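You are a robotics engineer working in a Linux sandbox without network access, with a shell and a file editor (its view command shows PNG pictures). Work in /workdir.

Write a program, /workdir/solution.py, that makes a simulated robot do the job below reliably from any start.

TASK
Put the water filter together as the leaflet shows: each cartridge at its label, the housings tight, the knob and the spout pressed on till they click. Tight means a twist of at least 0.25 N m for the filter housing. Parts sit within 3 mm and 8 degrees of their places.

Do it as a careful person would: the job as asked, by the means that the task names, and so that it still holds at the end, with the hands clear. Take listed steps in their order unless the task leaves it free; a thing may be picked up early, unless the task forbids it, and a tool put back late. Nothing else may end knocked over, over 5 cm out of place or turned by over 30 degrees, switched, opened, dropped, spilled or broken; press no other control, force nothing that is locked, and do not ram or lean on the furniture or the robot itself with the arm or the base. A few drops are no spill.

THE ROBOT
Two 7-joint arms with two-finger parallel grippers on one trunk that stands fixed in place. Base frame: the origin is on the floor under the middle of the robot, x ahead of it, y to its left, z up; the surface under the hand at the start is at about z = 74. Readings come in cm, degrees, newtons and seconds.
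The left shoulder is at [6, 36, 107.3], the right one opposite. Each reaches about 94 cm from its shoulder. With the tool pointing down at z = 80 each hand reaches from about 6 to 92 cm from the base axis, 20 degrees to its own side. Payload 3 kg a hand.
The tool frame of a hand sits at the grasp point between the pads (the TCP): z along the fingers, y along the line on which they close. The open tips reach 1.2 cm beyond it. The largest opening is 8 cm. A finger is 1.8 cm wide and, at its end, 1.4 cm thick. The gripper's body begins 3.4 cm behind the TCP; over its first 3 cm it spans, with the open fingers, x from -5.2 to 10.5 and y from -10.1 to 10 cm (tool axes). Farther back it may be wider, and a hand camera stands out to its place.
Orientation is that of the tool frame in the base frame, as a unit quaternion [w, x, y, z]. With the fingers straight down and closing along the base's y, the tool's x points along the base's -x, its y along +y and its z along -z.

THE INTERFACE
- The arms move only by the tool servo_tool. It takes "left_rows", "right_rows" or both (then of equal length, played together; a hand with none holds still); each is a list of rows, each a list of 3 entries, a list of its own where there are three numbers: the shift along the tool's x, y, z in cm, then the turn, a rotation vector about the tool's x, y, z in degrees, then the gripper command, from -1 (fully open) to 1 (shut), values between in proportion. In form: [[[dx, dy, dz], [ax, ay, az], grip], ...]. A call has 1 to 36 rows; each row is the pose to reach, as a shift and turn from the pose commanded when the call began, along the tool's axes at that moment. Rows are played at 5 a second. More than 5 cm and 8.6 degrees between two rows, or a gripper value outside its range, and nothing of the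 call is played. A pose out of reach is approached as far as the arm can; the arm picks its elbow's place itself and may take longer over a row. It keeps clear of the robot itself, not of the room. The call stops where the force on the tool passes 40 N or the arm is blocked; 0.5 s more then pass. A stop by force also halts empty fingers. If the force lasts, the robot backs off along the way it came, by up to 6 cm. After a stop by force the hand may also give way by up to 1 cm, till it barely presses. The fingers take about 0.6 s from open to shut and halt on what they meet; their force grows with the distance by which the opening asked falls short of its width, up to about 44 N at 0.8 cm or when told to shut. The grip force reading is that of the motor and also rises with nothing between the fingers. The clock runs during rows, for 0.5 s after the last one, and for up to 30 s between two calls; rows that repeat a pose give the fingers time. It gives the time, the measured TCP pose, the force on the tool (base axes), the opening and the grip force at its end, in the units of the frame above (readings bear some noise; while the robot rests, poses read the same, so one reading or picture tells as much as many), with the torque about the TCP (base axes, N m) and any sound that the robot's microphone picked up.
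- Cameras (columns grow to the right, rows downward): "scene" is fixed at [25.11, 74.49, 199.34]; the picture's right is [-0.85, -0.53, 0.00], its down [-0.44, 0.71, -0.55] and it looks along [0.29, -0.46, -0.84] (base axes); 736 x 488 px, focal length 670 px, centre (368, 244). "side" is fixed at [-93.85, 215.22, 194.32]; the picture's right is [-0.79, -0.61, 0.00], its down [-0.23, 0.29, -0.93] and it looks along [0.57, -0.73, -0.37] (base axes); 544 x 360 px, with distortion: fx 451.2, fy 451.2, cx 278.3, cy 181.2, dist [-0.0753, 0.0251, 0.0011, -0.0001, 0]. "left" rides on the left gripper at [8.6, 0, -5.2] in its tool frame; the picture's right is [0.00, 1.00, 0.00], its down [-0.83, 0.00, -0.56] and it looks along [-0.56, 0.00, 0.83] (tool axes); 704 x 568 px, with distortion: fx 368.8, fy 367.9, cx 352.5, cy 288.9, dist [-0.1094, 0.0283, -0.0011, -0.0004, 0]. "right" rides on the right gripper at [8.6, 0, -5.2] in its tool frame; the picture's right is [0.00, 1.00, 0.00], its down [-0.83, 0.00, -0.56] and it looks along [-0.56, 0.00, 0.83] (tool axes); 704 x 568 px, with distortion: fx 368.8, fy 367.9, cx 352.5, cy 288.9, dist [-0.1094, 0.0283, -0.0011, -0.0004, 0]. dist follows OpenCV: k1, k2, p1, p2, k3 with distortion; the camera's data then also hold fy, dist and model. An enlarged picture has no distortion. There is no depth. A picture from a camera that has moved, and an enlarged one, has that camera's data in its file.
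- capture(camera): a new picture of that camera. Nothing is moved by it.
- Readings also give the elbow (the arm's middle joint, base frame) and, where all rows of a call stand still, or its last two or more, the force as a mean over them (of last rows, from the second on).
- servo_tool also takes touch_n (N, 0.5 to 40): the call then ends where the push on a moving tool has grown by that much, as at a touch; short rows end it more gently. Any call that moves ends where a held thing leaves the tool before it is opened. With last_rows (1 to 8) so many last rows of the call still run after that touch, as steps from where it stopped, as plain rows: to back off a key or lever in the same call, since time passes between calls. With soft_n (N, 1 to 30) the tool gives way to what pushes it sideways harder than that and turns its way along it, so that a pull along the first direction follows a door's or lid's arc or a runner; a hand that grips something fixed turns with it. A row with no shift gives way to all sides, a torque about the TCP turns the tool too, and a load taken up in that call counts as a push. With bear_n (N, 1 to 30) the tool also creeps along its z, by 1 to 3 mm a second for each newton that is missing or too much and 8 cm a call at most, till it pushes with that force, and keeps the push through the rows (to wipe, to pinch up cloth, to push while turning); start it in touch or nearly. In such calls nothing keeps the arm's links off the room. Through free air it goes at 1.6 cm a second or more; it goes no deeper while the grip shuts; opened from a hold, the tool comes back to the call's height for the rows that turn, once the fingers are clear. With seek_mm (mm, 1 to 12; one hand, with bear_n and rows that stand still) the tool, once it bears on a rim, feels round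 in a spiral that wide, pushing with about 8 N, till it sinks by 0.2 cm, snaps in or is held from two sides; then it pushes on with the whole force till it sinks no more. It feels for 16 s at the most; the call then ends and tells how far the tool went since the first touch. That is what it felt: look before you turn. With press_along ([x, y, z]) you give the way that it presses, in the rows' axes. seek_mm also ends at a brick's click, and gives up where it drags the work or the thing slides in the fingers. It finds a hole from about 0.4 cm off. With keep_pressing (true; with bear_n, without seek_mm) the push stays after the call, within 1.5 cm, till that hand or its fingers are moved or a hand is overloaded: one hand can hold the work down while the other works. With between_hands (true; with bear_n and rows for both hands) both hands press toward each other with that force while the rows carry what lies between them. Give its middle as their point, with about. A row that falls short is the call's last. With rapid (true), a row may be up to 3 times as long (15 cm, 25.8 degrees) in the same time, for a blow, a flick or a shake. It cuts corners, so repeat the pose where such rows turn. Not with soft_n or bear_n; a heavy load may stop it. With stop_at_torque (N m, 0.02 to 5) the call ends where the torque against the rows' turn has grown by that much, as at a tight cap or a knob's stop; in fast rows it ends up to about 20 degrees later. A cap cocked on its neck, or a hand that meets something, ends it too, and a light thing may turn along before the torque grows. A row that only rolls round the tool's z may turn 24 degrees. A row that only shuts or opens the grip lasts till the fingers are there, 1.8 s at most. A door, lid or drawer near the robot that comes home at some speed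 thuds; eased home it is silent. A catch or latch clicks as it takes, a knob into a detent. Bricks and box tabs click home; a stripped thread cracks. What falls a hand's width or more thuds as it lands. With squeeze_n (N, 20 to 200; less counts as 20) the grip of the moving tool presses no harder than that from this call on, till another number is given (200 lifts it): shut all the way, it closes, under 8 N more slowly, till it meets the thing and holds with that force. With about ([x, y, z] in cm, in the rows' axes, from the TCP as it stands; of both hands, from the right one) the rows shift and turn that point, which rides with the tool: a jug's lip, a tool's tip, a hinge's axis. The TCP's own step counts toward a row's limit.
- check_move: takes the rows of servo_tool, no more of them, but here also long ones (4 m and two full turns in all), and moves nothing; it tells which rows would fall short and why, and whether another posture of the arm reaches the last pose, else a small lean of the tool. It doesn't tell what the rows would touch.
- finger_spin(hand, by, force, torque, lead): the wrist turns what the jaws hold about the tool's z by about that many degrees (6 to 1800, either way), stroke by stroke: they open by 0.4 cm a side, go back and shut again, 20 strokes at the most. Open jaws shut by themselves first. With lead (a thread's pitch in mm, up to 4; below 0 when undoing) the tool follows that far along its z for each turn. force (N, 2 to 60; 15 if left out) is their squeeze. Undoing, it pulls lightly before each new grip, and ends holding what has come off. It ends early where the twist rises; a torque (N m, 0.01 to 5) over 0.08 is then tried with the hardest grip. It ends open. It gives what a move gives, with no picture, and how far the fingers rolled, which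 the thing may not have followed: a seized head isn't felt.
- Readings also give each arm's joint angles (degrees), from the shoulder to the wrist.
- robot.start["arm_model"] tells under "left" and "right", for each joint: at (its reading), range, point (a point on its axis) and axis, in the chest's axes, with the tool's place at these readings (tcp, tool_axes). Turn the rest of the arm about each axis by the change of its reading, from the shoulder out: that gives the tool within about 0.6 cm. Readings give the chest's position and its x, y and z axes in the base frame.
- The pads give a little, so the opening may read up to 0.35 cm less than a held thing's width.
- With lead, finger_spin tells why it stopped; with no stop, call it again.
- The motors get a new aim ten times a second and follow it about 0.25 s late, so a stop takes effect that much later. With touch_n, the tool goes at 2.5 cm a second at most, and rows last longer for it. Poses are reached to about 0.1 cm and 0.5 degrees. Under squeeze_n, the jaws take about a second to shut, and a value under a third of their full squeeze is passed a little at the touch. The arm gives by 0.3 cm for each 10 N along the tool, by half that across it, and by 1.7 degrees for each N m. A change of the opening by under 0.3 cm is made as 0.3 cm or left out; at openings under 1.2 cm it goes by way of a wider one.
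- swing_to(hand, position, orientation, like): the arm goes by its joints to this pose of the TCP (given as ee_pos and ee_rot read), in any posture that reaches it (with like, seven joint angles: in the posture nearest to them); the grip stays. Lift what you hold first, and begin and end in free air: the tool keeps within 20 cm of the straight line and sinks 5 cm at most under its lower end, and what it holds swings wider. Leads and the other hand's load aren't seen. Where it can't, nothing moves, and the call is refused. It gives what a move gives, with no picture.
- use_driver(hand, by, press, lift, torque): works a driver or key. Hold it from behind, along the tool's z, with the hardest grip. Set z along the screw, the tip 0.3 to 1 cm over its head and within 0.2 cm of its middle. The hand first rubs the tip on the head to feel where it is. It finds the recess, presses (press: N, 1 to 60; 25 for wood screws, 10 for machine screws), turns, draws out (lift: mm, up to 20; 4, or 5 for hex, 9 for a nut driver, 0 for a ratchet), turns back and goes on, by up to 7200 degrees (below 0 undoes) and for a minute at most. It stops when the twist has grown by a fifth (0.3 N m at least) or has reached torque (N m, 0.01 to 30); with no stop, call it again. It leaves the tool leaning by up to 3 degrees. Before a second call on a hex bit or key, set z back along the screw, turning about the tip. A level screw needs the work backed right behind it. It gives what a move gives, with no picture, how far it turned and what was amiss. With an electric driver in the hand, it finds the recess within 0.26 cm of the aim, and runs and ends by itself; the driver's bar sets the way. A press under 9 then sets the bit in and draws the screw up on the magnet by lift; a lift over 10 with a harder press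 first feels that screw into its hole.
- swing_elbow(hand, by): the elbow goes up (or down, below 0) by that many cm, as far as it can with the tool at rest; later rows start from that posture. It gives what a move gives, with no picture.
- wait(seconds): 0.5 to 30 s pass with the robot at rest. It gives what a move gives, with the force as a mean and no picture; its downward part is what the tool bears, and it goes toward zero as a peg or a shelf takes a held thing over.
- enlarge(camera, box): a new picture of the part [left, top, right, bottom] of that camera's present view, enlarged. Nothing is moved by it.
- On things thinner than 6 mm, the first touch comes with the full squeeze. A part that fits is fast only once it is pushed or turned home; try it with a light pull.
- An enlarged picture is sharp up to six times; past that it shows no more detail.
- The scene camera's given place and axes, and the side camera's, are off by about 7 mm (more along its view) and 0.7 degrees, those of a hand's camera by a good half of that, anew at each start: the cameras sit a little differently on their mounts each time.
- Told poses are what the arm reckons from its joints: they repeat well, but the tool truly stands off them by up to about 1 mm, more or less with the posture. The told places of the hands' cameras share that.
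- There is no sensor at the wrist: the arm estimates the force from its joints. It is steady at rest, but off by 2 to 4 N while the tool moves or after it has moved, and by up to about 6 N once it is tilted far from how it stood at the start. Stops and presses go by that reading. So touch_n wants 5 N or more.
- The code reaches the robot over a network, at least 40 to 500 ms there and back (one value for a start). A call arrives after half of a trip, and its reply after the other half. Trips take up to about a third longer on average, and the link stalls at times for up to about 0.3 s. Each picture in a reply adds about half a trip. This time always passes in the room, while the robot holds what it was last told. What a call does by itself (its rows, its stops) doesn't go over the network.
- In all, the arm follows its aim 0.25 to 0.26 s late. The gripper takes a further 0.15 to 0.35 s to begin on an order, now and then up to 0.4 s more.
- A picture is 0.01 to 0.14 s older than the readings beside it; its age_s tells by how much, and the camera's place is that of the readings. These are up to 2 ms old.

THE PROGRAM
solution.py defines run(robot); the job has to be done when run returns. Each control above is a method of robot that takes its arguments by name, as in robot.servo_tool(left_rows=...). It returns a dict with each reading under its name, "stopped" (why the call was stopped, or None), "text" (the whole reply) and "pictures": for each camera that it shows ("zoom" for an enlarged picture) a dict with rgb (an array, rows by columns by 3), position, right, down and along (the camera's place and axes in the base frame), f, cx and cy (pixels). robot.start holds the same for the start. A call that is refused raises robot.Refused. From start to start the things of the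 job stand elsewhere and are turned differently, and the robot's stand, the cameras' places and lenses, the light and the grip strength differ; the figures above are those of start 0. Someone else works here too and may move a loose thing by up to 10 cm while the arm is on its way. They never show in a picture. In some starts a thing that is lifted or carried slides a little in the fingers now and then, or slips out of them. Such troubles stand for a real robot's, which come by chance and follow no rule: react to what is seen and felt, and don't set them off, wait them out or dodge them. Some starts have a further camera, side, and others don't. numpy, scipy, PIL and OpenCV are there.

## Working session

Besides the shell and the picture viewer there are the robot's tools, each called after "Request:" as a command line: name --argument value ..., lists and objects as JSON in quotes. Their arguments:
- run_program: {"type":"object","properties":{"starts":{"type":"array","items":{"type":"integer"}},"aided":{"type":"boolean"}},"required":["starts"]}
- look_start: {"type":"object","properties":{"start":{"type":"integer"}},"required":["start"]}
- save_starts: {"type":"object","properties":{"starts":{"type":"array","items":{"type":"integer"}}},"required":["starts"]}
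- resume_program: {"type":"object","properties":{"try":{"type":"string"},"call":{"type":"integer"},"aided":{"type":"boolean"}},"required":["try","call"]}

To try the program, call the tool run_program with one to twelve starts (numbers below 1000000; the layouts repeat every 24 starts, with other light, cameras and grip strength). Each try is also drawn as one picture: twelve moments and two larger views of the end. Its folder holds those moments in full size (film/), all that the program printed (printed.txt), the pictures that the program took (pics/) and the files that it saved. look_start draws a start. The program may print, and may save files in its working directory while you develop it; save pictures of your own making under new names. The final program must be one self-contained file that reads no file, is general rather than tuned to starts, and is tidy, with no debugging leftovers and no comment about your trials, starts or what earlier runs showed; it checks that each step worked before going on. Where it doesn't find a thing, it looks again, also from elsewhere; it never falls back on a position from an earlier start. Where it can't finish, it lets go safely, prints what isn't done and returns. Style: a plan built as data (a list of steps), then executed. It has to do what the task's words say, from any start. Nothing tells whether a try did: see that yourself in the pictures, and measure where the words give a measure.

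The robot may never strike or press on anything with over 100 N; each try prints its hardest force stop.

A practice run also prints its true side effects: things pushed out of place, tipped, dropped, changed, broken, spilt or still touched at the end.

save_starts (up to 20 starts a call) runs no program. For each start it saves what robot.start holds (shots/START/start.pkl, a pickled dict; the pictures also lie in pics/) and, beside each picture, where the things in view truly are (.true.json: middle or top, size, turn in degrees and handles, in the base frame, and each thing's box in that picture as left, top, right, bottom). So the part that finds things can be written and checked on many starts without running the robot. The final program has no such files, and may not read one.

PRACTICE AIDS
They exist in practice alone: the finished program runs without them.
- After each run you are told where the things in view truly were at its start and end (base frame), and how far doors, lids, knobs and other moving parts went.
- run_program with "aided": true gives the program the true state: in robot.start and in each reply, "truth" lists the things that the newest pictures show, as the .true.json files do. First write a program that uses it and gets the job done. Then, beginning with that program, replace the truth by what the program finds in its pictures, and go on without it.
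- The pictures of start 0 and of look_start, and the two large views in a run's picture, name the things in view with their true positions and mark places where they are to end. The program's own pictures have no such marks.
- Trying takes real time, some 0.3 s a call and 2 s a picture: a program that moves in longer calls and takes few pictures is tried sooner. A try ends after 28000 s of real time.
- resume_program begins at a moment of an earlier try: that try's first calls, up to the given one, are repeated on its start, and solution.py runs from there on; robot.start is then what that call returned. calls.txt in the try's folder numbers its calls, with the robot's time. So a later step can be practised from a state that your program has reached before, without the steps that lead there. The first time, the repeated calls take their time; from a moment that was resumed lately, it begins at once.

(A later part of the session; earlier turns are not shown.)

```bash
cd /workdir && cat src/70_planning.py
```

```text
# ------------------------------------------------------------------------------------ planning

RISES = (0, 2.5, 6)
TWISTS = np.arange(0, 360, 7.5)
WORK_PLACE = (48, 0)
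ROLL_STARTS = (-0.3, 0, 0.2)        # where a stroke meets a lying part: how many radii ahead of its top
ROLL_END = 0.5


class Grip(NamedTuple):
    """The tool's pose in a part's axes, how far the fingers open for it, and how ill it serves."""
    pose: Pose
    opening: float
    cost: float = 0.0


class Move(NamedTuple):
    """One arm meets a part at one pose of its tool, opened so far, and leaves it at another."""
    cost: float
    arm: Arm
    part: Thing
    opening: float
    pick: Pose
    put: Pose


def about_z(pose, twists):
    """The stack of this pose turned about z by each angle."""
    turns = turn(np.outer(twists, Z))
    return Pose(turns @ pose.p, turns @ pose.R)


def backed(place, R, back):
    """The tool's pose with these axes, drawn back from place along its fingers."""
    return Pose(place - back * R[:, 2], R)


def spout_grips(final, up):
    """Grips on the spout's bend from above, or on its shank from the side that is up as it lies."""
    if final:
        return [Grip(Pose(SPOUT_GRIP, tool_axes(-90, pitch)), 2.6) for pitch in range(-20, 21, 10)]
    found = []
    for pitch, hold, spare in product(range(40, 121, 10), SPOUT.holds, (0, 0.15, 0.3)):
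        R = tool_axes(bearing(-up), pitch)
        back = (tip_depth(tool_axes(0, pitch - 90)) - SPOUT.radius + spare) / np.sin(np.radians(pitch))
        found.append(Grip(backed(hold * Z, R, back), 2.6, 15 * spare))
    return found


def seal_grips(final):
    """Grips on the seal's wall, with one finger inside it."""
    options = [(0, SEAL.holds[0])] if final else product(range(-40, 41, 20), SEAL.holds)
    return [Grip(backed(side * SEAL_WALL * Y, tool_axes(0, pitch), hold), 1.7, 4 * hold + abs(pitch) / 20)
            for (pitch, hold), side in product(options, (-1, 1))]


def round_grips(kind, final):
    """Grips across a round part, and on the two ends of a short one."""
    opening = 2 * kind.radius + 1.4
    options = product(range(-kind.slant, kind.slant + 1, 10), kind.holds[:1], (0,)) if final else product(
        range(-180, 180, 10), kind.holds, (0, 0.5, 0.9) if kind.half < 2 else (0, 0.8))
    found = [Grip(backed(hold * Z, tool_axes(0, pitch), back), opening,
                  5 * back * abs(np.sin(np.radians(pitch))) * (kind.half > 2))
             for pitch, hold, back in options if hold * np.cos(np.radians(pitch)) + back < max(1.0, 2 * kind.half)]
    if 1 < kind.half < 2 and not final:
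        found.append(Grip(Pose(-0.3 * X, np.stack([Y, Z, X], 1)), opening))
    return found


def grips(part, final):
    """The grips that keep the hand's body off a part; with final, only those from which it can be fitted."""
    kind = part.shape
    if kind is SPOUT:
        found = spout_grips(final, part.pose.R[2])
    else:
        found = seal_grips(final) if kind is SEAL else round_grips(kind, final)
    return [grip for grip in found if clearances(*carried(stack([grip.pose]), BODY_BALLS), kind.solids).min() > -0.1]


def best_picks(arm, part, options, solids):
    """For each grip that the arm can take: its cost, the grip and the tool's pose; the cheapest first."""
    kind = part.shape
    ends = [part.pose, Pose(part.pose.p, part.pose.R @ DOWN)][:1 + kind.reversible]
    found = {}
    for end, (number, grip) in product(ends, enumerate(options)):
        local = about_z(grip.pose, [0] if kind is SPOUT else TWISTS)
        places, turns = end.place(local.p), end.R @ local.R
        for k in np.flatnonzero((turns[:, 2, 2] < -0.45) & (abs(turns[:, 2, 1]) < 0.52)):
            found.setdefault(grip.opening, []).append((number, Pose(places[k], turns[k])))
    picks = []
    for opening, some in found.items():
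        poses = stack([pose for _, pose in some])
        costs = arm.strain(poses, solids, opening, RISES)
        costs += 6 * abs(poses.R[:, 2, 1]) + (arm.chain.twist(poses) / 120) ** 2
        picks += [(cost + options[number].cost, number, pose)
                  for cost, (number, pose) in zip(costs, some) if cost < np.inf]
    best = {}
    for cost, number, pose in sorted(picks, key=lambda pick: pick[0]):
        best.setdefault(number, (cost, options[number], pose))
    return list(best.values())


def fittings(arm, kind, grip, seat, solids):
    """The tool's poses that put a part so gripped at its seat, and their costs; the camera should face the labels."""
    local = about_z(grip.pose, [0] if kind is SPOUT else TWISTS)
    poses = Pose(seat.place(local.p), seat.R @ local.R)
    return poses, arm.strain(poses, solids, grip.opening - 0.5, RISES) + 1.5 * (1 + poses.R[:, :, 0] @ seat.R[:, 1])


def stagings(arm, kind, grip, places, solids):
    """The tool's poses that set a part so gripped on the table, standing if that can be, and their costs."""
    slack = 26 if kind.half < 2 else 2
    poses, costs = [], []
    for lean in range(-70, 71, 10):
        part = Pose(0 * Z, tool_axes(0, lean)).times(grip.pose.inverse())
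        tilt = angle_between(part.R[:, 2], Z)
        tilt = min(tilt, 180 - tilt) if kind.reversible else tilt
        if min(tilt, abs(tilt - 90)) <= slack and (kind is not SPOUT if tilt < 45 else not kind.hole):
            height = TABLE - part.place(kind.balls[:, :3])[:, 2].min()
            if kind.hole:
                height = max(height, TABLE + tip_depth(tool_axes(0, lean)))
            for place, twist in product(places, TWISTS[::2]):
                poses.append(Pose(np.append(place[:2], height) - turn(twist * Z) @ (part.p * (1, 1, 0)),
                                  tool_axes(twist, lean)))
                crosswise = abs((turn(twist * Z) @ part.R[:, 2])[0])
                costs.append(place[2] + (tilt / 10 if tilt < 45 else 12 + abs(tilt - 90) / 10 + 3 * crosswise))
    if not poses:
        return None, np.array([np.inf])
    poses = stack(poses)
    return poses, arm.strain(poses, solids, grip.opening, RISES[::2]) + costs + (arm.chain.twist(poses) / 150) ** 2


def room_at(places, solids):
    """How far these places on the table are from all that stands on it."""
    points = places * (1, 1, 0) + (TABLE + 1.5) * Z
    return np.min([gaps for solid in solids if (gaps := solid.distance(points)).max() > 2], 0)


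def free_places(scene, part):
    """A few roomy places on the table for both arms to reach: x, y and a cost."""
    places = lattice(np.arange(42, 56, 3), np.arange(-16, 17, 4), (0,))
    room = room_at(places, scene.solids(part))
    places[:, 2] = 6 * ramp(room, 12, 5) + length(places[:, :2] - WORK_PLACE) / 12
    return places[np.argsort(places[:, 2] + 99 * (room < 4.5))[:2]]


def carrying_moves(scene, arm, part, options, endings):
    """Moves that begin with one of these grips and end at the best of the poses that endings gives for it."""
    solids, found = scene.solids(part), []
    for cost, grip, pick in best_picks(arm, part, options, solids):
        if all(cost < move.cost - 1 for move in found):
            puts, costs = endings(grip, pick, solids)
            k = costs.argmin()
            if costs[k] < np.inf:
                found.append(Move(cost + costs[k], arm, part, grip.opening, pick, puts.item(k)))
    return found


def mending_moves(scene, arm, part, seat):
    """The fingers at the low and the high side of a seal that lies askew on its neck, then centred on the neck."""
    off = (part.pose.p - seat.p) * (1, 1, 0)
    if part.shape is not SEAL or length(off) > 2.2:
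        return []
    opening, low = 2 * SEAL.radius + 0.8, unit(off + 3 * part.pose.R[:, 2] * (1, 1, 0))
    picks = Pose(np.tile([*part.pose.p[:2], BASE_TOP + TIP + 0.15], (len(TWISTS), 1)), turn(np.outer(TWISTS, Z)) @ DOWN)
    costs = arm.strain(picks, scene.solids(part), opening, RISES) + 15 * abs(picks.R[:, :, 0] @ low)
    k = (costs + (arm.chain.twist(picks) / 120) ** 2).argmin()
    return [Move(costs[k], arm, part, opening, picks.item(k), picks.item(k).shifted(-off))] if costs[k] < np.inf else []


def moves_to_seat(scene, arm, part, seat):
    if part.shape is SEAL and part.tilt > 1:
        return []
    return carrying_moves(scene, arm, part, grips(part, True),
                          lambda grip, pick, solids: fittings(arm, part.shape, grip, seat, solids))


def standing_moves(scene, arm, part, seat):
    """Moves that take the fallen spout by its shank and stand it in the socket, pointing wherever there is room."""
    def standings(grip, pick, solids):
        local = about_z(grip.pose, TWISTS)
        poses = Pose(seat.place(local.p), seat.R @ local.R)
        return poses, arm.strain(poses, solids, grip.opening, RISES) + abs(wrap(TWISTS)) / 60 + blocked

    if part.shape is not SPOUT:
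        return []
    spouts = stack([seat.nudged(np.r_[0 * Z, twist * Z]) for twist in TWISTS])
    gaps = clearances(*carried(spouts, SPOUT.balls[SPOUT.balls[:, 2] > 0]), scene.solids(part)).min(1)
    blocked = np.where(gaps < 2, np.inf, 0)
    return carrying_moves(scene, arm, part, grips(part, False), standings)


def moves_to_table(scene, arm, part):
    places = free_places(scene, part)
    return carrying_moves(scene, arm, part, grips(part, False),
                          lambda grip, pick, solids: stagings(arm, part.shape, grip, places, solids))


def hopping_moves(scene, arm, part):
    """Short moves that take a seal across its outside and lay it on the table nearby."""
    def landings(grip, pick, solids):
        shifts = np.vstack([reach * spokes(18) for reach in (7, 10, 13, 17)])
        turns = np.tile(pick.R, (len(shifts), 1, 1))
        puts = Pose((pick.p + shifts) * (1, 1, 0) + (TABLE + tip_depth(pick.R) + 0.25) * Z, turns)
        costs = length(shifts) / 2 + length(puts.p[:, :2] - WORK_PLACE) / 7 + 20 * ramp(room_at(puts.p, solids), 5, 3)
        costs += arm.strain(puts, solids, grip.opening, RISES)
        for share in (0.25, 0.5, 0.75):
            costs += arm.strain(Pose(pick.p + share * shifts + RISES[1] * Z, turns), solids, grip.opening) / 3
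        return puts, costs

    across = [Grip(Pose((0.25 + abs(pitch) / 75) * Z, tool_axes(0, pitch)), 2 * SEAL.radius + 0.9, abs(pitch) / 10)
              for pitch in range(-20, 21, 10)]
    return carrying_moves(scene, arm, part, across, landings) if part.shape is SEAL else []


def roll_to_grip(scene, arm, part, way):
    """How far a lying part has to roll along way till it can be gripped; None if it meets something first."""
    def gaps(thing):
        return clearances(*carried(stack([level(0, 0, 0)]), thing.balls), solids)[0]

    kind, solids = part.shape, scene.solids(part)
    for distance in 0.8 * kind.radius * np.arange(1, 6):
        rolled = Thing(kind, part.pose.shifted(distance * way))
        if (gaps(rolled) < np.minimum(gaps(part), 0) - 0.4).any():
            return None
        if best_picks(arm, rolled, grips(part, False), solids):
            return distance
    return None


def fingertips_at(points, solids):
    """The stack of tool poses that put the shut fingers' lowest corner at these points and keep the hand free."""
    leans = [0 * Z] + [lean * heading(side) for lean in (20, 35, 45, 55) for side in range(0, 360, 20)]
    turns = np.array([turn(lean) @ tool_axes(twist) for lean, twist in product(leans, TWISTS[::2])])
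    corners = (turns @ (np.tanh(-10 * turns[:, 2]) * (0.9, 1.3, TIP))[..., None])[..., 0]
    poses = Pose(np.vstack([point - corners for point in points]), np.tile(turns, (len(points), 1, 1)))
    near = [solid for solid in solids if solid.distance(points).min() < 25]
    return poses.item(clearances(*carried(poses, BODY_BALLS), near).min(1) > 0)


def rolling_moves(scene, arm, part):
    """Strokes of the fingertips over a lying part that roll it out of a tight place."""
    kind, axis, solids, found = part.shape, part.pose.R[:, 2], scene.solids(part), []
    if kind.half < 2 or kind is SPOUT or abs(axis[2]) > 0.3:
        return found
    for way in np.outer((1, -1), unit(np.cross(Z, axis))):
        distance = roll_to_grip(scene, arm, part, way)
        for start, off in product(ROLL_STARTS, (0, 0.4, 0.75)) if distance else ():
            top = part.pose.p + kind.radius * (np.sqrt(1 - start ** 2) * Z + start * way)
            picks = fingertips_at(top + np.outer(np.unique((-off, off)), kind.half * axis), solids)
            puts = picks.shifted(2 * (ROLL_END - start) * kind.radius * way)
            costs = arm.strain(picks, solids, 0, RISES) + 2 * abs(picks.R[:, :, 1] @ way)
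            live = costs < np.inf
            if live.any():
                costs[live] += arm.strain(puts.item(live), solids, 0, RISES)
                k = costs.argmin()
                if costs[k] < np.inf:
                    found.append(Move(costs[k] + 2 * distance, arm, part, 0, picks.item(k), puts.item(k)))
                    break
    return found


def viewpoints(arm, points, solids, hiding, count):
    """Poses from which the arm's camera sees these points well, from different sides."""
    target = points.mean(0)
    options = lattice((21, 27, 35, 45), np.arange(-90, 136, 22.5), (15, 30, 45))
    poses = stack([viewpoint(target, *option) for option in options])
    eyes = poses.p + poses.R @ CAMERA_PLACE
    costs = arm.strain(poses, solids, FULL_OPENING)
    costs += options[:, 0] / 6 + abs(options[:, 2] - 32) / 20 + (options[:, 1] / 90) ** 2
    costs[clearances(*carried(poses, finger_balls(FULL_OPENING)), solids).min(1) < 2.5] = np.inf
    for k in np.flatnonzero(costs < np.inf):
        costs[k] += 10 * (1 - unhidden(points, eyes[k], hiding).mean())
    chosen = []
    while len(chosen) < count and costs.min() < np.inf:
        k = costs.argmin()
        chosen.append(poses.item(k))
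        costs = costs + 8 * ramp(angle_between(eyes - target, eyes[k] - target), 42, 10)
    return chosen
```

```bash
cd /workdir && cat src/20_arm.py
```

```text
# ---------------------------------------------------------------------------------------- arms

FULL_OPENING = 8.0
TIP = 1.2
CAMERA_PLACE = np.array([8.6, 0.0, -5.2])
CAMERA_LEAN = 34.2
PARKED = np.array([36.0, 38.0, 108.0])                  # the left hand's place while the right one works
REST_POSTURE = [0, -47, 0, 158, 0, 69, 0]
EASY_LOW = (-180, -180, -180, 38, -125, 6, -360)        # within these the elbow and the wrist stay bent
EASY_HIGH = (180, 180, 180, 180, 125, 180, 360)


def finger_balls(opening):
    """Both fingers as balls (x, y, z, radius) in the tool's axes; a radius includes its margin."""
    balls = []
    for z, x, side, share in product(np.linspace(TIP, -3.4, 7), (-0.9, 0, 0.9), (-1, 1), (0, 0.5, 1)):
        thickness = np.interp(-z, (0.9, 2.5), (1.5, 2.7))
        balls.append((x, side * (opening / 2 + share * thickness), z, 0.08 if z > -1 else 0.25))
    return np.array(balls)


def body_balls():
    """The gripper's body, its camera and the wrist's last link."""
    across = np.linspace(-9.5, 9.5, 13)
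    return np.vstack([
        lattice((-1.3, 0, 1.3), across, (-4.2,), (1.3,)),
        lattice((-1.2, 1.2), across * 0.93, (-6.2, -9.2), (2.1,)),
        lattice((-4.6,), (-1.2, 0, 1.2), (-4.7, -6.2, -7.6), (1.3,)),
        lattice((8.7, 10.1), (-0.7, 0.7), (-6.0, -7.4), (1.6,)),
        [(7, 0, -7.8, 1.6), (5, 0, -8.8, 1.6)],
        lattice((0,), (-6.5, 6.5), (-12.5,), (4.2,)),
        lattice((0,), (0,), (-13, -17, -21, -25), (5.5,)),
    ])


BODY_BALLS = body_balls()


def twist_of(R):
    """The tool's turn about the vertical, counted from fingers down with the camera behind."""
    quaternion = Rotation.from_matrix(R @ DOWN).as_quat()
    return np.degrees(2 * np.arctan2(quaternion[..., 2], quaternion[..., 3]))


def tool_axes(twist, pitch=0.0):
    """Fingers down, turned by twist, their tips swung away from the camera's side by pitch."""
    return turn(twist * Z) @ turn(-pitch * Y) @ DOWN


def viewpoint(target, distance, twist, slant):
    """The tool's pose from which its camera sees target, slanted from the vertical along twist."""
    R = tool_axes(twist, slant - CAMERA_LEAN)
    return Pose(target - R @ (CAMERA_PLACE + distance * turn(-CAMERA_LEAN * Y) @ Z), R)


class Chain:
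    """An arm's kinematics, for many poses at once. The left arm mirrors the right one."""

    def __init__(self, start, name):
        self.side = 1 if name == "left" else -1
        model = start["arm_model"][name]
        chest = Pose(np.array(start["chest position"]), np.array(start["chest axes"]).T)
        self.at = np.array(model["at"])
        self.low, self.high = np.array(model["range"]).T
        self.points = chest.place(model["point"])
        self.axes = unit(np.array(model["axis"]) @ chest.R.T)
        self.tool = chest.times(Pose(np.array(model["tcp"]), np.array(model["tool_axes"]).T))

    def forward(self, angles):
        """The joints' places and axes and the tool's pose."""
        R, shift = np.tile(np.eye(3), (len(angles), 1, 1)), np.zeros((len(angles), 3))
        points, axes = [], []
        for point, axis, change in zip(self.points, self.axes, (angles - self.at).T):
            points.append(R @ point + shift)
            axes.append(R @ axis)
            R = R @ turn(np.outer(change, axis))
            shift = points[-1] - R @ point
        return np.stack(points, 1), np.stack(axes, 1), Pose(R @ self.tool.p + shift, R @ self.tool.R)

    def twist(self, pose):
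        """The pose's twist, on the side of the full turn that the last joint can reach."""
        return wrap(twist_of(pose.R), bearing(pose.p - self.points[0]) - 45 * self.side)

    def nearer(self, angles, poses, weights):
        """The angles after one least-squares step toward a stack of poses, and how far off they were before."""
        points, axes, tool = self.forward(angles)
        error = np.hstack([(poses.p - tool.p) / 30, np.radians(turn_vector(poses.R @ tool.R.transpose(0, 2, 1)))])
        columns = np.concatenate([np.cross(axes, tool.p[:, None] - points) / 30, axes], 2) * weights[:, None]
        normal = columns.transpose(0, 2, 1) @ columns + 1e-3 * np.eye(6)
        change = np.degrees((columns @ np.linalg.solve(normal, error[..., None]))[..., 0]) * weights
        change *= np.minimum(1, 25 / (np.abs(change).max(1, keepdims=True) + 1e-9))
        return np.clip(angles + change, self.low, self.high), length(error)

    def solve(self, poses):
        """For a stack of poses: the joints' angles with the elbow up, and the room left in the joints."""
        facing = bearing(poses.p - self.points[0])
        angles = np.tile([0.0, 25, 0, 110, 0, 45, 0], (len(facing), 1))
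        angles[:, 0], angles[:, 6] = -self.side * facing, self.side * (self.twist(poses) - facing)
        for _ in range(16):
            angles, error = self.nearer(angles, poses, np.array([1, 1, 0.15, 1, 1, 1, 1]))
        room = np.minimum(angles - np.maximum(self.low, EASY_LOW), np.minimum(self.high, EASY_HIGH) - angles)
        return angles, np.where(error < 0.01, room.min(1), -1.0)

    def follow(self, angles, poses):
        """The angles at each of these poses, as the arm comes to them one by one with the least turning."""
        found = [np.array([angles])]
        for pose in poses:
            half_way = self.nearer(found[-1], stack([pose]), np.ones(7))[0]
            found.append(self.nearer(half_way, stack([pose]), np.ones(7))[0])
        return np.vstack(found[1:])

    def balls(self, angles):
        """Forearm and wrist as balls, the elbow's first: their centres (poses x balls x 3) and radii."""
        points, axes, _ = self.forward(angles)
        elbow, wrist, across = points[:, 3], points[:, 5], axes[:, 5]
        centres = [wrist + share * (elbow - wrist) for share in (1, 0.8, 0.6, 0.4, 0.2, 0)]
        centres += [wrist + side * 6.5 * across + share * (elbow - wrist) for side in (-1, 1) for share in (0, 0.2)]
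        return np.stack(centres, 1), np.array([11.5, 8.5, 7.5, 7, 6.5, 6.5, 6, 5.5, 6, 5.5])


def clearances(centres, radii, solids):
    """The gap between each set of balls and each solid (sets x solids), counted up to a few cm."""
    middle = centres.mean(1)
    extent = (length(centres - middle[:, None]) + radii).max(1)
    gaps = np.full((len(centres), len(solids)), 5.0)
    for k, solid in enumerate(solids):
        near = solid.distance(middle) < extent + 3
        if near.any():
            gaps[near, k] = (solid.distance(centres[near]) - radii).min(1)
    return gaps


def carried(poses, balls):
    """Balls that ride with the tool, at each of its poses."""
    return poses.p[:, None] + balls[:, :3] @ poses.R.transpose(0, 2, 1), balls[:, 3]


def tip_depth(R):
    """How high the tool stands over a floor that its fingertips just clear."""
    return np.abs(R[2]) @ (0.9, 0, TIP) + 0.12


def way_up(R):
    """The way up that keeps a thing midway between the fingers."""
    return unit(Z - R[..., 2:, 1] * R[..., 1])


class Arm:
    """One arm: its readings, its moves and its camera."""

    def __init__(self, robot, name):
        self.robot, self.name = robot, name
        self.chain = Chain(robot.start, name)
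        self.side = self.chain.side
        self.reply = robot.start
        self.opening = FULL_OPENING
        self.held = self.source = None
        self.mount, self.mounted = np.zeros(6), level(0, 0, 0)
        self.white = None
        self.clicked = False
        self.shunned = []

    def read(self, what):
        return self.reply[f"{self.name}_{what}"]

    @property
    def pose(self):
        w, x, y, z = self.read("ee_rot")
        return Pose(np.array(self.read("ee_pos")), Rotation.from_quat([x, y, z, w]).as_matrix())

    @property
    def width(self):
        return self.read("gripper_width")

    @property
    def lost_hold(self):
        return "left the tool" in (self.reply["stopped"] or "")

    def ask(self, control, **arguments):
        try:
            return getattr(self.robot, control)(**arguments)
        except self.robot.Refused as refusal:
            raise Setback(f"the {self.name} arm refused {control}: {refusal}") from None

    def order(self, control, **arguments):
        self.reply = self.ask(control, **arguments)
        self.clicked |= bool(re.search("heard.*(click|snap)", self.reply["text"]))

    def rows(self, poses):
        """The poses as rows; their turns count on past half a turn."""
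        here, grip, rows, last = self.pose, float(np.clip(1 - self.opening / 4, -1, 1)), [], np.zeros(3)
        for pose in poses:
            vector = turn_vector(here.R.T @ pose.R)
            last = min(vector, vector - 360 * unit(vector), key=lambda option: length(option - last))
            rows.append([here.local(pose.p).tolist(), last.tolist(), grip])
        return {f"{self.name}_rows": rows}

    def play(self, poses, **options):
        """Plays poses as rows; tells whether the last one was reached without a stop."""
        for _ in range(len(poses) // 36 + 6):
            self.order("servo_tool", **self.rows(poses[:36]), **options)
            if self.lost_hold and not self.held:
                # A seal's light hold may be told as lost when it is not; a picture decides that later.
                poses = poses[length(stack(poses[:36]).p - self.pose.p).argmin():]
            elif self.reply["stopped"] or "out of reach" in self.reply["text"]:
                break
            elif not (poses := poses[36:]):
                return True
        return False

    def between(self, start, goal, step, sweep):
        """Poses from start to goal; twist and lean change evenly, the way the wrist can go."""
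        twists = [self.chain.twist(pose) for pose in (start, goal)]
        if length(turn_vector(start.R.T @ goal.R)) < 20:
            twists[1] = wrap(twists[1], twists[0])
        leans = [turn_vector(pose.R @ tool_axes(twist).T) for pose, twist in zip((start, goal), twists)]
        turning = np.hypot(twists[1] - twists[0], 1.2 * length(leans[1] - leans[0]))
        count = int(np.ceil(max(length(goal.p - start.p) / step, turning / sweep, 1)))
        return [Pose(start.p + share * (goal.p - start.p),
                     turn(leans[0] + share * (leans[1] - leans[0])) @ tool_axes(np.interp(share, (0, 1), twists)))
                for share in np.arange(1, count + 1) / count]

    def along(self, way, step, sweep):
        return [pose for start, goal in zip(way, way[1:]) for pose in self.between(start, goal, step, sweep)]

    def line(self, goal, step=2.0, **options):
        return self.play(self.between(self.pose, goal, step, 6) + [goal], **options)

    def creep(self, goal, step, touch):
        """Goes toward goal till it feels a touch twice at one place; tells whether it got there."""
        for _ in range(4):
            before = self.pose.p
            if self.line(goal, step, touch_n=touch):
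                return True
            if self.lost_hold or length(self.pose.p - before) < 0.2:
                break
        return False

    def settle(self, goal):
        """Takes out what is left between the tool and its goal."""
        for _ in range(3):
            if length(self.pose.p - goal.p) > 0.055 or length(turn_vector(goal.R.T @ self.pose.R)) > 0.4:
                self.line(goal)

    def grip(self, opening, **options):
        self.opening = opening
        self.play([self.pose], **options)

    def remount(self, mount):
        """Takes note of how far the camera is shifted and turned from its told place."""
        self.mount, self.mounted = mount.copy(), level(0, 0, 0).nudged(mount)

    def look(self):
        height, width = self.robot.start["pictures"][self.name]["rgb"].shape[:2]
        return View(self.ask("enlarge", camera=self.name, box=[0, 0, width, height])["pictures"]["zoom"], self)

    def pause(self, seconds=0.5):
        self.order("wait", seconds=seconds)

    def reaches(self, way):
        """Asks the robot whether it can follow these poses from where it stands."""
        poses = self.along([self.pose] + way, 25, 30)
        return len(poses) <= 36 and "hand would fall short" not in self.ask("check_move", **self.rows(poses))["text"]

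    def gaps(self, poses, solids, opening):
        """For a stack of poses: the gaps of the fingers and of the rest, and the joints' room."""
        angles, room = self.chain.solve(poses)
        solids = solids + [post(PARKED * (1, -self.side, 1) - 5 * Z, 14, 60)]
        fingers = clearances(*carried(poses, finger_balls(opening)), solids)
        rest = np.minimum(clearances(*carried(poses, BODY_BALLS), solids),
                          clearances(*self.chain.balls(angles), solids))
        return fingers, rest, room

    def strain(self, poses, solids, opening, rises=(0,)):
        """How awkward each of a stack of poses is, and the way up from it; infinite for what can't be done."""
        cost = (angle_between(poses.R[:, :, 2], -Z) / 45) ** 2
        for pose in self.shunned:
            cost += 8 * ramp(length(turn_vector(poses.R @ pose.R.T)), 40, 10) * (length(poses.p - pose.p) < 8)
        for rise in rises:
            live = np.flatnonzero(cost < np.inf)
            if len(live):
                some = Pose(poses.p[live] + rise * way_up(poses.R[live]), poses.R[live])
                fingers, rest, room = self.gaps(some, solids, opening)
                tight = 2 * ramp(fingers, 0.7, 0) ** 2 + 3 * ramp(rest, 2.5, 0) ** 2
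                cost[live] += np.where((np.minimum(fingers, rest).min(1) < 0) | (room < 4), np.inf,
                                       (tight.sum(1) + 4 * ramp(room, 30, 4) ** 2) / len(rises))
        return cost

    def route(self, start, goal, solids):
        """The lowest free way up, across and down, if need be by way of a place nearer the robot."""
        def slack(poses):
            poses = stack(poses)
            fingers, rest, room = self.gaps(poses, solids, max(self.width, self.opening))
            load = clearances(*carried(poses, self.held.balls), solids) if self.held else fingers
            return np.where(room < 0, -9, np.hstack([fingers - 1.2, load - 0.95, rest - 0.7]).min(1))

        allowed = np.minimum(slack([start, goal]) - 0.25, 0)
        if allowed[1] < -8:
            return None
        floor = min(start.p[2], goal.p[2])
        margins = (1.5, 0, -0.5, -0.9)[not self.held:]
        ways = [(detour, rise, rise) for detour, rise in product((None, 0.75, 0.55), (0, 3, 6, 10, 14, 19, 25, 32))]
        for least, (detour, *rises) in product(margins, ways + list(product((0.75, 0.55), (14, 19, 25), (6,)))):
            over = [Pose(np.append(pose.p[:2], max(pose.p[2], floor + rise)), pose.R)
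                    for pose, rise in zip((start, goal), rises)]
            middle = []
            if detour:
                x, y, _ = (start.p + goal.p) / 2
                middle = [Pose(np.array([max(detour * x, 42), 0.7 * y, pose.p[2]]), pose.R) for pose in over]
            legs = [[start, over[0]], [over[0], *middle, over[1]], [over[1], goal]]
            limits = (min(allowed[0], least) if allowed[0] > -8 else -99, least, min(allowed[1], least))
            if all(slack(self.along(legs[k], 2.0, 8)).min() >= limits[k] for k in (1, 0, 2)):
                return [over[0], *middle, over[1], goal]
        return None

    def travel(self, goal, solids, step=4.0):
        """Goes to goal through free air, and halts wherever the elbow has to be brought back up.

        A long part may sag in the fingers on the way, so it is brought down by touch.
        """
        self.straighten(solids)
        way = self.route(self.pose, goal, solids)
        if way is None or not self.reaches(way):
            self.shunned.append(goal)
            raise Setback(f"the {self.name} hand has no free way to {goal.p.round()}")
        by_touch = self.held and self.held.shape.half > 2
        poses = self.along([self.pose] + (way[:-1] if by_touch else way), step, 7.5)
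        while poses:
            strays = self.strays(self.chain.follow(self.read("joint angles"), poses[:30]), solids)
            count = max(np.append(strays > 1, True).argmax(), 2)
            piece, poses = poses[:count], poses[count:]
            if not self.play(piece + piece[-1:]):
                if not self.lost_hold:
                    self.shunned.append(goal)
                raise Setback(f"the {self.name} hand was stopped on its way: {self.reply['stopped']}")
            self.straighten(solids)
        if by_touch and not self.creep(goal, 1, 12):
            raise Setback(f"the {self.held.shape.name} slipped or met something on its way down")

    def strays(self, angles, solids):
        """How far the elbow is from its planned place at these angles, as a share of what the room there allows."""
        planned, radii = self.chain.balls(self.chain.solve(self.chain.forward(angles)[2])[0])
        allowed = np.clip(clearances(planned, radii, solids).min(1), 1.5, 5)
        return length(self.chain.balls(angles)[0] - planned)[:, 0] / allowed

    def swing_to(self, pose, angles):
        x, y, z, w = Rotation.from_matrix(pose.R).as_quat()
        self.order("swing_to", hand=self.name, position=pose.p.tolist(), orientation=[w, x, y, z], like=list(angles))

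    def straighten(self, solids):
        """Brings the elbow back up, with the tool at rest, where it has strayed aside."""
        now, planned = np.array(self.read("joint angles")), self.chain.solve(stack([self.pose]))[0][0]
        if self.strays(now[None], solids)[0] > 0.6:
            with suppress(Setback):
                if length(self.chain.forward((now + planned)[None] / 2)[2].p[0] - self.pose.p) < 1:
                    self.swing_to(self.pose, planned)
                else:
                    self.order("swing_elbow", hand=self.name, by=10)

    def unwind(self):
        """Rolls the tool about its own z till its last joint is back in the middle of its turn."""
        change = self.side * self.read("joint angles")[6]
        rolls = np.linspace(0, change, int(abs(change) / 15) + 2)
        self.play([self.pose.nudged(np.array([0, 0, 0, 0, 0, roll])) for roll in [*rolls[1:], change]])

    def park(self, solids):
        place = Pose(PARKED * (1, self.side, 1), DOWN)
        if length(self.pose.p - place.p) > 1:
            for _ in range(3):
                with suppress(Setback):
                    self.travel(place, solids)
                if length(self.pose.p - place.p) < 15:
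                    break
                self.line(self.pose.shifted(6 * unit(place.p - self.pose.p)), step=1, touch_n=9)
            else:
                raise Setback(f"the {self.name} hand can't be drawn back")
            twisted = np.abs(np.subtract(self.read("joint angles"), REST_POSTURE)).max() > 40
            if twisted or length(self.pose.p - place.p) > 1:
                self.swing_to(place, REST_POSTURE)
```

```bash
cd /workdir && cat src/80_fitting.py src/90_job.py
```

```text
# ---------------------------------------------------------------------- what the hands do close up

ROUND_SOCKET = [0 * Z, 0 * Z, 0.3 * Y, -0.3 * Y, 0.3 * X, -0.3 * X, 0.6 * Y, -0.6 * Y]


def take_firmly(arm, kind):
    for _ in range(6):
        arm.grip(0, squeeze_n=40)
        if arm.read("gripper_force") > 10:
            break
    arm.pause()
    if not max(2 * min(kind.radius, kind.half) - 0.6, 0.3) < arm.width < 2 * kind.radius + 0.3:
        raise Setback(f"the fingers missed the {kind.name}")


def take_low(arm, kind):
    """Pinches something thin, with the fingertips as low as they go."""
    arm.line(arm.pose.shifted(0.12 * arm.pose.R[:, 2]))
    take_firmly(arm, kind)


def take_lightly(arm):
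    """Closes just so far that the soft ring is held and stays round."""
    opening = 2 * SEAL.radius - 0.07
    for _ in range(16):
        arm.grip(opening, squeeze_n=200)
        if arm.read("gripper_force") < 3.5:
            arm.pause()
        force = arm.read("gripper_force")
        if 0.7 < force < 3.5:
            return
        opening += 0.013 if force > 2 else -0.017
        arm.grip(opening + 0.6)
    raise Setback("the seal could not be held")


def work_down(arm, goal, low):
    """Pushes a seal's low side in to its neck, then strokes the high side down off the neck's rim."""
    arm.line(goal, step=0.3, touch_n=8)
    arm.grip(2 * SEAL.radius - 0.05, squeeze_n=200)
    arm.grip(2 * SEAL.radius + 0.6)
    arm.line(goal.shifted(2.3 * Z), step=0.8)
    arm.grip(5.3)
    arm.line(goal.shifted(0.5 * low + 2.3 * Z))
    arm.line(goal.shifted(0.5 * low + 0.3 * Z), step=0.2, touch_n=5)
    arm.line(arm.pose.shifted(-0.55 * low), step=0.04, bear_n=7, press_along=downward(arm))
    arm.line(arm.pose.shifted(RISES[-1] * Z), step=1.2)


def let_go(arm, rise):
    arm.held = None
    arm.grip(max(arm.source.opening - 0.3, arm.width))
    arm.line(arm.pose.shifted(rise * way_up(arm.pose.R)), step=1.2)


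def aim(arm, put, target):
    """The tool's pose near put that brings the held part's axis and middle to target's."""
    axis = put.R @ arm.held.pose.R[:, 2]
    R = swing(axis, np.sign(axis @ target.R[:, 2]) * target.R[:, 2]) @ put.R
    return Pose(target.p - R @ arm.held.pose.p, R)


def downward(arm):
    return (arm.pose.R.T @ -Z).tolist()


def lower(arm, goal):
    """Lowers the tool toward goal and a little beyond, till it touches; gives its height over goal."""
    arm.line(goal.shifted(-0.5 * Z), step=0.4, touch_n=6)
    check_hold(arm)
    return arm.pose.p[2] - goal.p[2]


def check_hold(arm):
    if arm.lost_hold or arm.width < 0.3:
        raise Setback(f"the {arm.held.shape.name} slipped out of the fingers")


def feel_round(arm):
    """Lets the held part find its way off the rim on which it stands."""
    arm.play([arm.pose] * 4, bear_n=8, seek_mm=4, press_along=downward(arm))


def slip_on(arm, goal):
    """Lowers the held part onto its place, feeling for the way where it meets a rim; gives the tool's pose there."""
    rest = goal.times(arm.held.pose).p[2]
    for _ in range(3):
        if lower(arm, goal) > 0.4:
            with suppress(Setback):
                see_held(arm, arm.look())
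        over = arm.pose.times(arm.held.pose).p[2] - rest
        if over < 0.4:
            return arm.pose.shifted(-over * Z)
        feel_round(arm)
        goal = arm.pose.shifted((rest - arm.pose.times(arm.held.pose).p[2]) * Z)
    raise Setback(f"the {arm.held.shape.name} does not go on")


def slip_in(arm, goal):
    """Lowers the spout at goal, and then at one place after another round it, till its foot goes into the hole."""
    if lower(arm, goal) < 1.7:
        return
    for shift in np.vstack([0.35 * spokes(6), 0.7 * spokes(10)]):
        above = goal.shifted((arm.pose.p[2] + 2.5 - goal.p[2]) * Z)
        arm.play(arm.along([arm.pose, above, above.shifted(shift)], 1, 6))
        if lower(arm, goal.shifted(shift)) < 1.7:
            return
    raise Setback("the spout does not go in")


def lay_round(arm, goal):
    """Brings a seal as far down over its neck as the finger inside it lets it."""
    arm.line(goal, step=0.5, touch_n=7)
    arm.settle(goal)
    check_hold(arm)


def screw_on(arm, goal):
    """Sets the housing on the start of its thread and turns it till the twist rises; the hand has to sink with it."""
    goal = slip_on(arm, goal)
    if arm.pose.p[2] > goal.p[2] + 0.12:
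        feel_round(arm)
    fault = "the housing does not get tight"
    for spins in range(3):
        arm.order("finger_spin", hand=arm.name, by=720, force=25, torque=0.4, lead=3)
        sunk = goal.p[2] - arm.pose.p[2]
        if "rose to the torque" in arm.reply["text"]:
            fault = None
            if spins == 0 and sunk < 0.3:
                fault = "the housing sits cocked on its neck"
                arm.order("finger_spin", hand=arm.name, by=-900, force=35, torque=0.8, lead=-3)
            break
        if sunk < -0.15:
            break
    let_go(arm, 8)
    arm.unwind()
    if fault:
        raise Setback(fault)


def clicks(arm, force):
    """Presses the held part down; tells whether it has clicked."""
    arm.play([arm.pose] * 15, bear_n=force, press_along=downward(arm))
    return arm.clicked


def press_on(arm, goal):
    arm.clicked = False
    slip_on(arm, goal)
    if not (clicks(arm, 25) or clicks(arm, 30)):
        raise Setback("the knob does not click")


def press_in(arm, goal):
    """Presses the spout into its socket at goal, or at one place after another round it, till it clicks.

    Its foot mirrors the socket, so it is looked at over the table. That picture doesn't tell a
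    slide along the shank from a turn; the height at which the foot meets the socket's rim does.
    """
    arm.clicked, seat = False, goal.times(arm.held.pose)

    def over(shift):
        return aim(arm, goal, seat.shifted(seat.R @ shift))

    def height():
        return arm.pose.times(arm.held.pose).p[2] - seat.p[2]

    for shift in ROUND_SOCKET:
        arm.play(arm.along([arm.pose, over(5.5 * Z), over(5.5 * Z - 5 * Y)], 1.5, 6))
        check_hold(arm)
        see_foot(arm, arm.look())
        arm.line(over(shift + 5.5 * Z), step=1.5)
        arm.settle(over(shift + 5.5 * Z))
        lower(arm, over(shift))
        if clicks(arm, 25) or height() < 1 and clicks(arm, 30):
            return
        slide = height() - SOCKET_HEIGHT - 0.1
        if height() > 1 and abs(slide) > 0.4:
            arm.held.pose = arm.held.pose.nudged(np.r_[-slide * Z, 0 * Z])
    raise Setback("the spout does not click")


class Step(NamedTuple):
    """One part to fit. Heights are counted from its seat, where its middle ends in the base's axes."""
    panel: int          # on the leaflet
    name: str
    kind: Kind          # None for the cartridge that the label at this seat asks for
    seat: np.ndarray
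    entry: float        # the height at which it is just clear of what it goes on
    rest: float         # the height to which it is lowered
    fit: Callable


PLAN = [
    *[Step(2, f"seal round neck {k + 1}", SEAL, NECKS[k] + 0.2 * Z, 2.8, 2.9, lay_round) for k in (2, 1, 0)],
    *[Step(3, f"cartridge at label {k + 1}", None, NECKS[k] + 4.75 * Z, 2.8, 0, slip_on) for k in (0, 1, 2)],
    *[Step(4, f"housing tight on neck {k + 1}", HOUSING, NECKS[k] + 6.05 * Z, 9.1, 0.75, screw_on) for k in (0, 1, 2)],
    Step(5, "knob clicked on its stem", KNOB, STEM + 1.1 * Z, 1.6, 0.3, press_on),
    Step(6, "collar over the socket", COLLAR, SOCKET + 0.7 * Z, SOCKET_HEIGHT, 0.1, slip_on),
    Step(7, "spout clicked into the socket", SPOUT, SOCKET + 8.1 * Z, SOCKET_HEIGHT, 0.1, press_in),
]


# ------------------------------------------------------------------------------------- the job

SETBACKS = 12
MOVES = 16
UNSEEN = [block((30, -200, 0), (200, 200, 92)), block((76, -200, 0), (200, 200, 101)),
          block((-100, -200, 0), (200, -52, 300))]
CLUTTER = block((30, -200, 0), (200, 200, 87))

# For the left hand, and mirrored for the right: a target from the base's middle, distance, twist and slant.
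SURVEY = [((0, 30, -2), 48, 0, 20), ((2, 36, -2), 45, 45, 32), ((2, 20, -2), 45, -35, 30), ((11, 30, -2), 40, 0, 18),
          ((-18, 20, -2), 45, 0, 8)]
CALIBRATION = [((-2.5, 2, 0), *way)
               for way in ((36, 0, 20), (27, -50, 35), (28, 35, 35), (20, 0, 30), (22, -20, 12), (30, -85, 28))]


class Job:
    def __init__(self, robot):
        self.arms = [Arm(robot, name) for name in ("left", "right")]
        self.scene = Scene()
        self.cartridges = None
        self.lost = True
        self.done = []

    def make_room(self, arm, solids):
        for other in self.arms:
            if other is not arm:
                other.park(solids)

    def tour(self, arm, poses, solids, enough=None):
        """The views from those of these poses that the arm gets to."""
        self.make_room(arm, solids)
        views = []
        for pose in poses:
            if len(views) != enough:
                with suppress(Setback):
                    arm.travel(pose, solids)
                    if arm.opening < FULL_OPENING:
                        arm.grip(FULL_OPENING)
                    views.append(arm.look())
        return views

    def unseen(self):
        """The room to keep out of while it is not known where things are."""
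        return UNSEEN if self.cartridges is None else self.scene.solids() + UNSEEN[:1]

    def round_base(self, arm, ways):
        return [viewpoint(self.scene.base.p + np.multiply(target, (1, arm.side, 1)), distance, arm.side * twist, slant)
                for target, distance, twist, slant in ways]

    def survey(self):
        """Looks over the whole table with both hands and finds everything anew."""
        scene, views, solids = self.scene, [], self.unseen()
        for arm in self.arms:
            views += self.tour(arm, [viewpoint(np.array([68, 4 * arm.side, BASE_TOP]), 46, 0, 25)], solids)
            if self.cartridges is None:
                scene.spot_base(views)
            views += self.tour(arm, self.round_base(arm, SURVEY), solids)
        scene.find_fixtures(views)
        if self.cartridges is None:
            self.cartridges = scene.read_labels(self.calibrate(self.arms[1], views)
                                                + self.calibrate(self.arms[0], views))
        scene.find_base(views)
        scene.refit_fixtures(views)
        scene.find_parts(views)
        self.lost = False

    def calibrate(self, arm, surveyed):
        """Calibrates the hand's camera on the base's labels, seen from several sides; gives those views."""
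        scene = self.scene
        spout = Thing(SPOUT, scene.fixtures[SPOUT_BOARD].times(level(*HOLDER + SPOUT.half * Z)))
        views = self.tour(arm, self.round_base(arm, CALIBRATION), scene.solids() + spout.solids() + [CLUTTER])
        if len(views) < 4:
            raise Setback(f"the {arm.name} hand can't look at the base from enough sides")
        scene.calibrate(arm, views, [view for view in surveyed if view.arm is arm])
        return views

    def inspect(self, arm, thing, without):
        """Two close views of a part, from different sides."""
        poses = viewpoints(arm, thing.balls[::3, :3], self.scene.solids(), self.scene.solids(without), 4)
        return self.tour(arm, poses, self.scene.solids(), 2)

    def kind_for(self, step):
        return step.kind or self.cartridges[np.argmin(length(np.array(NECKS) - step.seat))]

    def choose(self, steps, parts, near=None):
        """The best next move and what makes it: to a step's seat if that can be, else toward a better grip.

        The near arm is favoured.
        """
        def best(planner, kinds, *seat):
            moves = [move for arm, part in product(self.arms, parts) if part.shape in kinds
                     for move in planner(self.scene, arm, part, *seat)]
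            return min(moves, key=lambda move: move.cost - 2 * (move.arm is near), default=None)

        direct = ((mending_moves, self.mend), (moves_to_seat, self.fit), (standing_moves, self.stand))
        for (planner, make), step in product(direct, steps):
            if move := best(planner, [self.kind_for(step)], self.scene.base.times(level(*step.seat + step.rest * Z))):
                return move, partial(make, step)
        for planner, make in ((moves_to_table, self.set_down), (hopping_moves, self.hop), (rolling_moves, self.roll)):
            if move := best(planner, [self.kind_for(step) for step in steps]):
                return move, make
        raise Setback("no part for it can be taken")

    def reach(self, move):
        """Goes over the part and sees that it is still there; gives the tool's pose at it."""
        arm, part = move.arm, move.part
        grip = part.pose.inverse().times(move.pick)
        arm.grip(move.opening)
        arm.travel(move.pick.shifted(RISES[-1] * way_up(move.pick.R)), self.scene.solids())
        self.scene.confirm(part, arm.look())
        return part.pose.times(grip)

    def straddle(self, move):
        """Brings the open fingers down on either side of the part."""
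        arm, kind = move.arm, move.part.shape
        pick = self.reach(move)
        if arm.creep(pick.shifted(1.5 * way_up(pick.R)), 0.5, 9) and arm.creep(pick, 0.4, 7):
            arm.settle(pick)
        elif length(arm.pose.p - pick.p) > 0.3:
            arm.shunned.append(pick)
            raise Setback(f"the fingers met something on their way to the {kind.name}")

    def take(self, move):
        """Goes to the part and grips it."""
        arm, part, kind = move.arm, move.part, move.part.shape
        planned = part.pose.p
        self.straddle(move)
        (take_low if kind is SEAL or kind is SPOUT and part.tilt > 60 else take_firmly)(arm, kind)
        held = arm.pose.inverse().times(part.pose)
        held.p[1] = move.pick.local(planned)[1]
        arm.held, arm.source = Thing(kind, held), move._replace(pick=arm.pose)
        self.scene.loose.remove(part)

    def lift(self, arm):
        arm.line(arm.pose.shifted((6.5 if arm.held.shape is SPOUT else 2.5) * way_up(arm.pose.R)), step=0.5)
        check_hold(arm)

    def line_up(self, arm, put, step):
        """Brings the held part right over its seat, by pictures of both; gives the tool's pose at the seat."""
        scene = self.scene
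        seat, hover = level(*step.seat + step.rest * Z), (step.entry - step.rest + 1.5) * Z
        goal = scene.base.times(aim(arm, put, seat))
        arm.travel(goal.shifted(hover + 2 * Z), scene.solids(), step=2.5)
        for _ in range(4):
            check_hold(arm)
            view = arm.look()
            if arm.held.shape is not SPOUT:
                see_held(arm, view)
            if arm.held.shape is not SEAL:
                view = view.without([arm.pose.place(arm.held.balls[:, :3])])
            scene.track_base([view], scene.solids())
            goal = scene.base.times(aim(arm, put, seat))
            off = length(goal.shifted(hover).p - arm.pose.p)
            arm.line(goal.shifted(hover), step=1)
            if off < 0.4:
                break
        arm.settle(goal.shifted(hover))
        return goal

    def fit(self, step, move):
        """Takes the part, fits it and sees that it sits."""
        arm = move.arm
        put = self.scene.base.inverse().times(move.put)
        self.take(move)
        goal = self.scene.base.times(aim(arm, put, level(*step.seat + step.rest * Z)))
        if length((goal.p - arm.pose.p)[:2]) < 0.4 and step.kind is not SPOUT:
            goal = Pose(np.append(arm.pose.p[:2], goal.p[2]), arm.pose.R)
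            arm.line(goal.shifted(0.7 * Z), step=0.15, touch_n=6)
            step.fit(arm, goal)
        else:
            self.lift(arm)
            step.fit(arm, self.line_up(arm, put, step))
        if arm.held:
            let_go(arm, step.entry + 3)
        self.check(arm, step)

    def mend(self, step, move):
        """Gets a seal that lies on its neck to drop round it."""
        self.straddle(move)
        across = move.put.R[:, 1]
        work_down(move.arm, move.put,
                  across * np.sign(across @ (move.pick.p - move.put.p + 3 * move.part.pose.R[:, 2])))
        self.scene.loose.remove(move.part)
        self.check(move.arm, step)

    def carry(self, move):
        """Takes the part and brings it over the place where the move ends; gives the tool's pose at that place."""
        arm, target = move.arm, move.put.times(move.pick.inverse()).times(move.part.pose)
        self.take(move)
        self.lift(arm)
        arm.travel(move.put.shifted(3.5 * Z), self.scene.solids(), step=2.5)
        see_held(arm, arm.look())
        goal = aim(arm, move.put, target)
        arm.line(goal.shifted(3 * Z), step=1)
        return goal

    def set_down(self, move):
        """Sets the part on the table, to be taken anew."""
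        arm, kind = move.arm, move.part.shape
        lower(arm, self.carry(move))
        self.scene.loose.append(Thing(kind, at_rest(kind, arm.pose.times(arm.held.pose))))
        let_go(arm, RISES[-1])

    def stand(self, step, move):
        """Stands the fallen spout loosely in its socket, to be taken anew from above."""
        arm = move.arm
        slip_in(arm, self.carry(move))
        self.scene.loose.append(Thing(SPOUT, arm.pose.times(arm.held.pose)))
        let_go(arm, 0)
        arm.line(arm.pose.shifted(-6 * arm.pose.R[:, 2]), step=1.2)

    def hop(self, move):
        """Lifts a seal off its peg and lays it on the table, where a finger can get inside it."""
        arm = move.arm
        self.straddle(move)
        take_lightly(arm)
        over = arm.pose.shifted(RISES[1] * Z)
        across = [over, over.shifted((move.put.p - over.p) * (1, 1, 0)), move.put]
        if not arm.play(arm.along([arm.pose, over], 0.9, 6) + arm.along(across, 3, 6) + [move.put]):
            raise Setback("the hand was stopped on its way with the seal")
        arm.grip(move.opening)
        arm.line(arm.pose.shifted(RISES[-1] * Z))
        move.part.pose = at_rest(SEAL, level(*move.put.p))

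    def roll(self, move):
        """Rolls a lying part a little way under the shut fingers."""
        arm, stroke = move.arm, move.put.p - move.pick.p
        pick = self.reach(move)
        arm.line(pick.shifted(1.5 * way_up(pick.R)), step=1)
        arm.line(pick.shifted(0.4 * Z), step=0.3)
        arm.creep(pick.shifted(-0.7 * Z), 0.2, 6)
        arm.play([arm.pose] * 4 + arm.between(arm.pose, arm.pose.shifted(stroke), 0.25, 6),
                 bear_n=7, press_along=downward(arm))
        arm.line(arm.pose.shifted(4 * Z), step=0.5)
        move.part.pose = move.part.pose.shifted(stroke / 2)

    def check(self, arm, step):
        """Looks at the base and the fitted part. Any but a seal or a cartridge has been felt to be home."""
        scene, kind = self.scene, self.kind_for(step)
        part = Thing(kind, level(*step.seat))
        scene.fitted.append(part)
        self.done.append(step.name)
        views = self.inspect(arm, Thing(kind, scene.base.times(part.pose)), part)
        try:
            scene.track_base(scene.masked(views), scene.solids())
        except Setback:
            self.lost = True
        if kind is SEAL or kind in CARTRIDGES:
            try:
                scene.check_seat(part, views)
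            except Setback:
                del scene.fitted[-1], self.done[-1]
                raise

    def advance(self, steps):
        """Makes one move toward these steps."""
        if self.lost:
            self.survey()
        move, _ = self.choose(steps, self.scene.loose)
        self.scene.track(move.part, self.inspect(move.arm, move.part, move.part))
        try:
            move, make = self.choose(steps, [move.part], move.arm)
        except Setback:
            return
        self.make_room(move.arm, self.scene.solids())
        make(move)

    def put_back(self, arm):
        """Lowers the held part where it was taken, or where it was to go if it has got there and that is bare table.

        If it is fast, or there is no way there, it is lowered right below the hand.
        """
        check_hold(arm)
        place, put, solids = arm.source.pick, arm.source.put, self.scene.solids()
        bare = all(solid.distance(np.append(put.p[:2], TABLE + 3)) > 2.5 for solid in solids)
        if bare and length((put.p - arm.pose.p)[:2]) < 2:
            place = put
        try:
            if not arm.line(arm.pose.shifted(3 * Z), step=0.4, touch_n=8):
                raise Setback(f"the {arm.held.shape.name} is fast")
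            arm.travel(place.shifted(4.5 * Z), solids, step=2.5)
        except Setback:
            check_hold(arm)
            lower(arm, arm.pose.shifted((TABLE - arm.pose.p[2]) * Z))
        else:
            (slip_in if arm.held.shape is SPOUT else lower)(arm, place)

    def recover(self):
        """Frees the hands and gets them clear of the table."""
        self.lost = True
        for arm in self.arms:
            if arm.held:
                with suppress(Setback):
                    self.put_back(arm)
            with suppress(Setback):
                if arm.held:
                    let_go(arm, RISES[-1])
                elif arm.pose.p[2] < 92:
                    arm.grip(min(arm.width + 1.2, FULL_OPENING))
                    arm.line(arm.pose.shifted(4 * way_up(arm.pose.R)), step=1.2)

    def carry_out(self, panel):
        """Does the steps of one panel of the leaflet, in any order; tells whether all are done."""
        setbacks = 0
        for _ in range(MOVES * len(panel)):
            steps = [step for step in panel if step.name not in self.done]
            if not steps or setbacks >= SETBACKS:
                break
            try:
                self.advance(steps)
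            except (Setback, ValueError) as setback:
                print(f"{steps[0].name}: {setback}")
                setbacks += 1
                self.recover()
        return all(step.name in self.done for step in panel)


def run(robot):
    job = Job(robot)
    for _, panel in groupby(PLAN, key=lambda step: step.panel):
        if not job.carry_out(list(panel)):
            print("Not done:", "; ".join(step.name for step in PLAN if step.name not in job.done))
            break
    for arm in job.arms:
        with suppress(Setback):
            arm.park(job.scene.solids() or UNSEEN)
```

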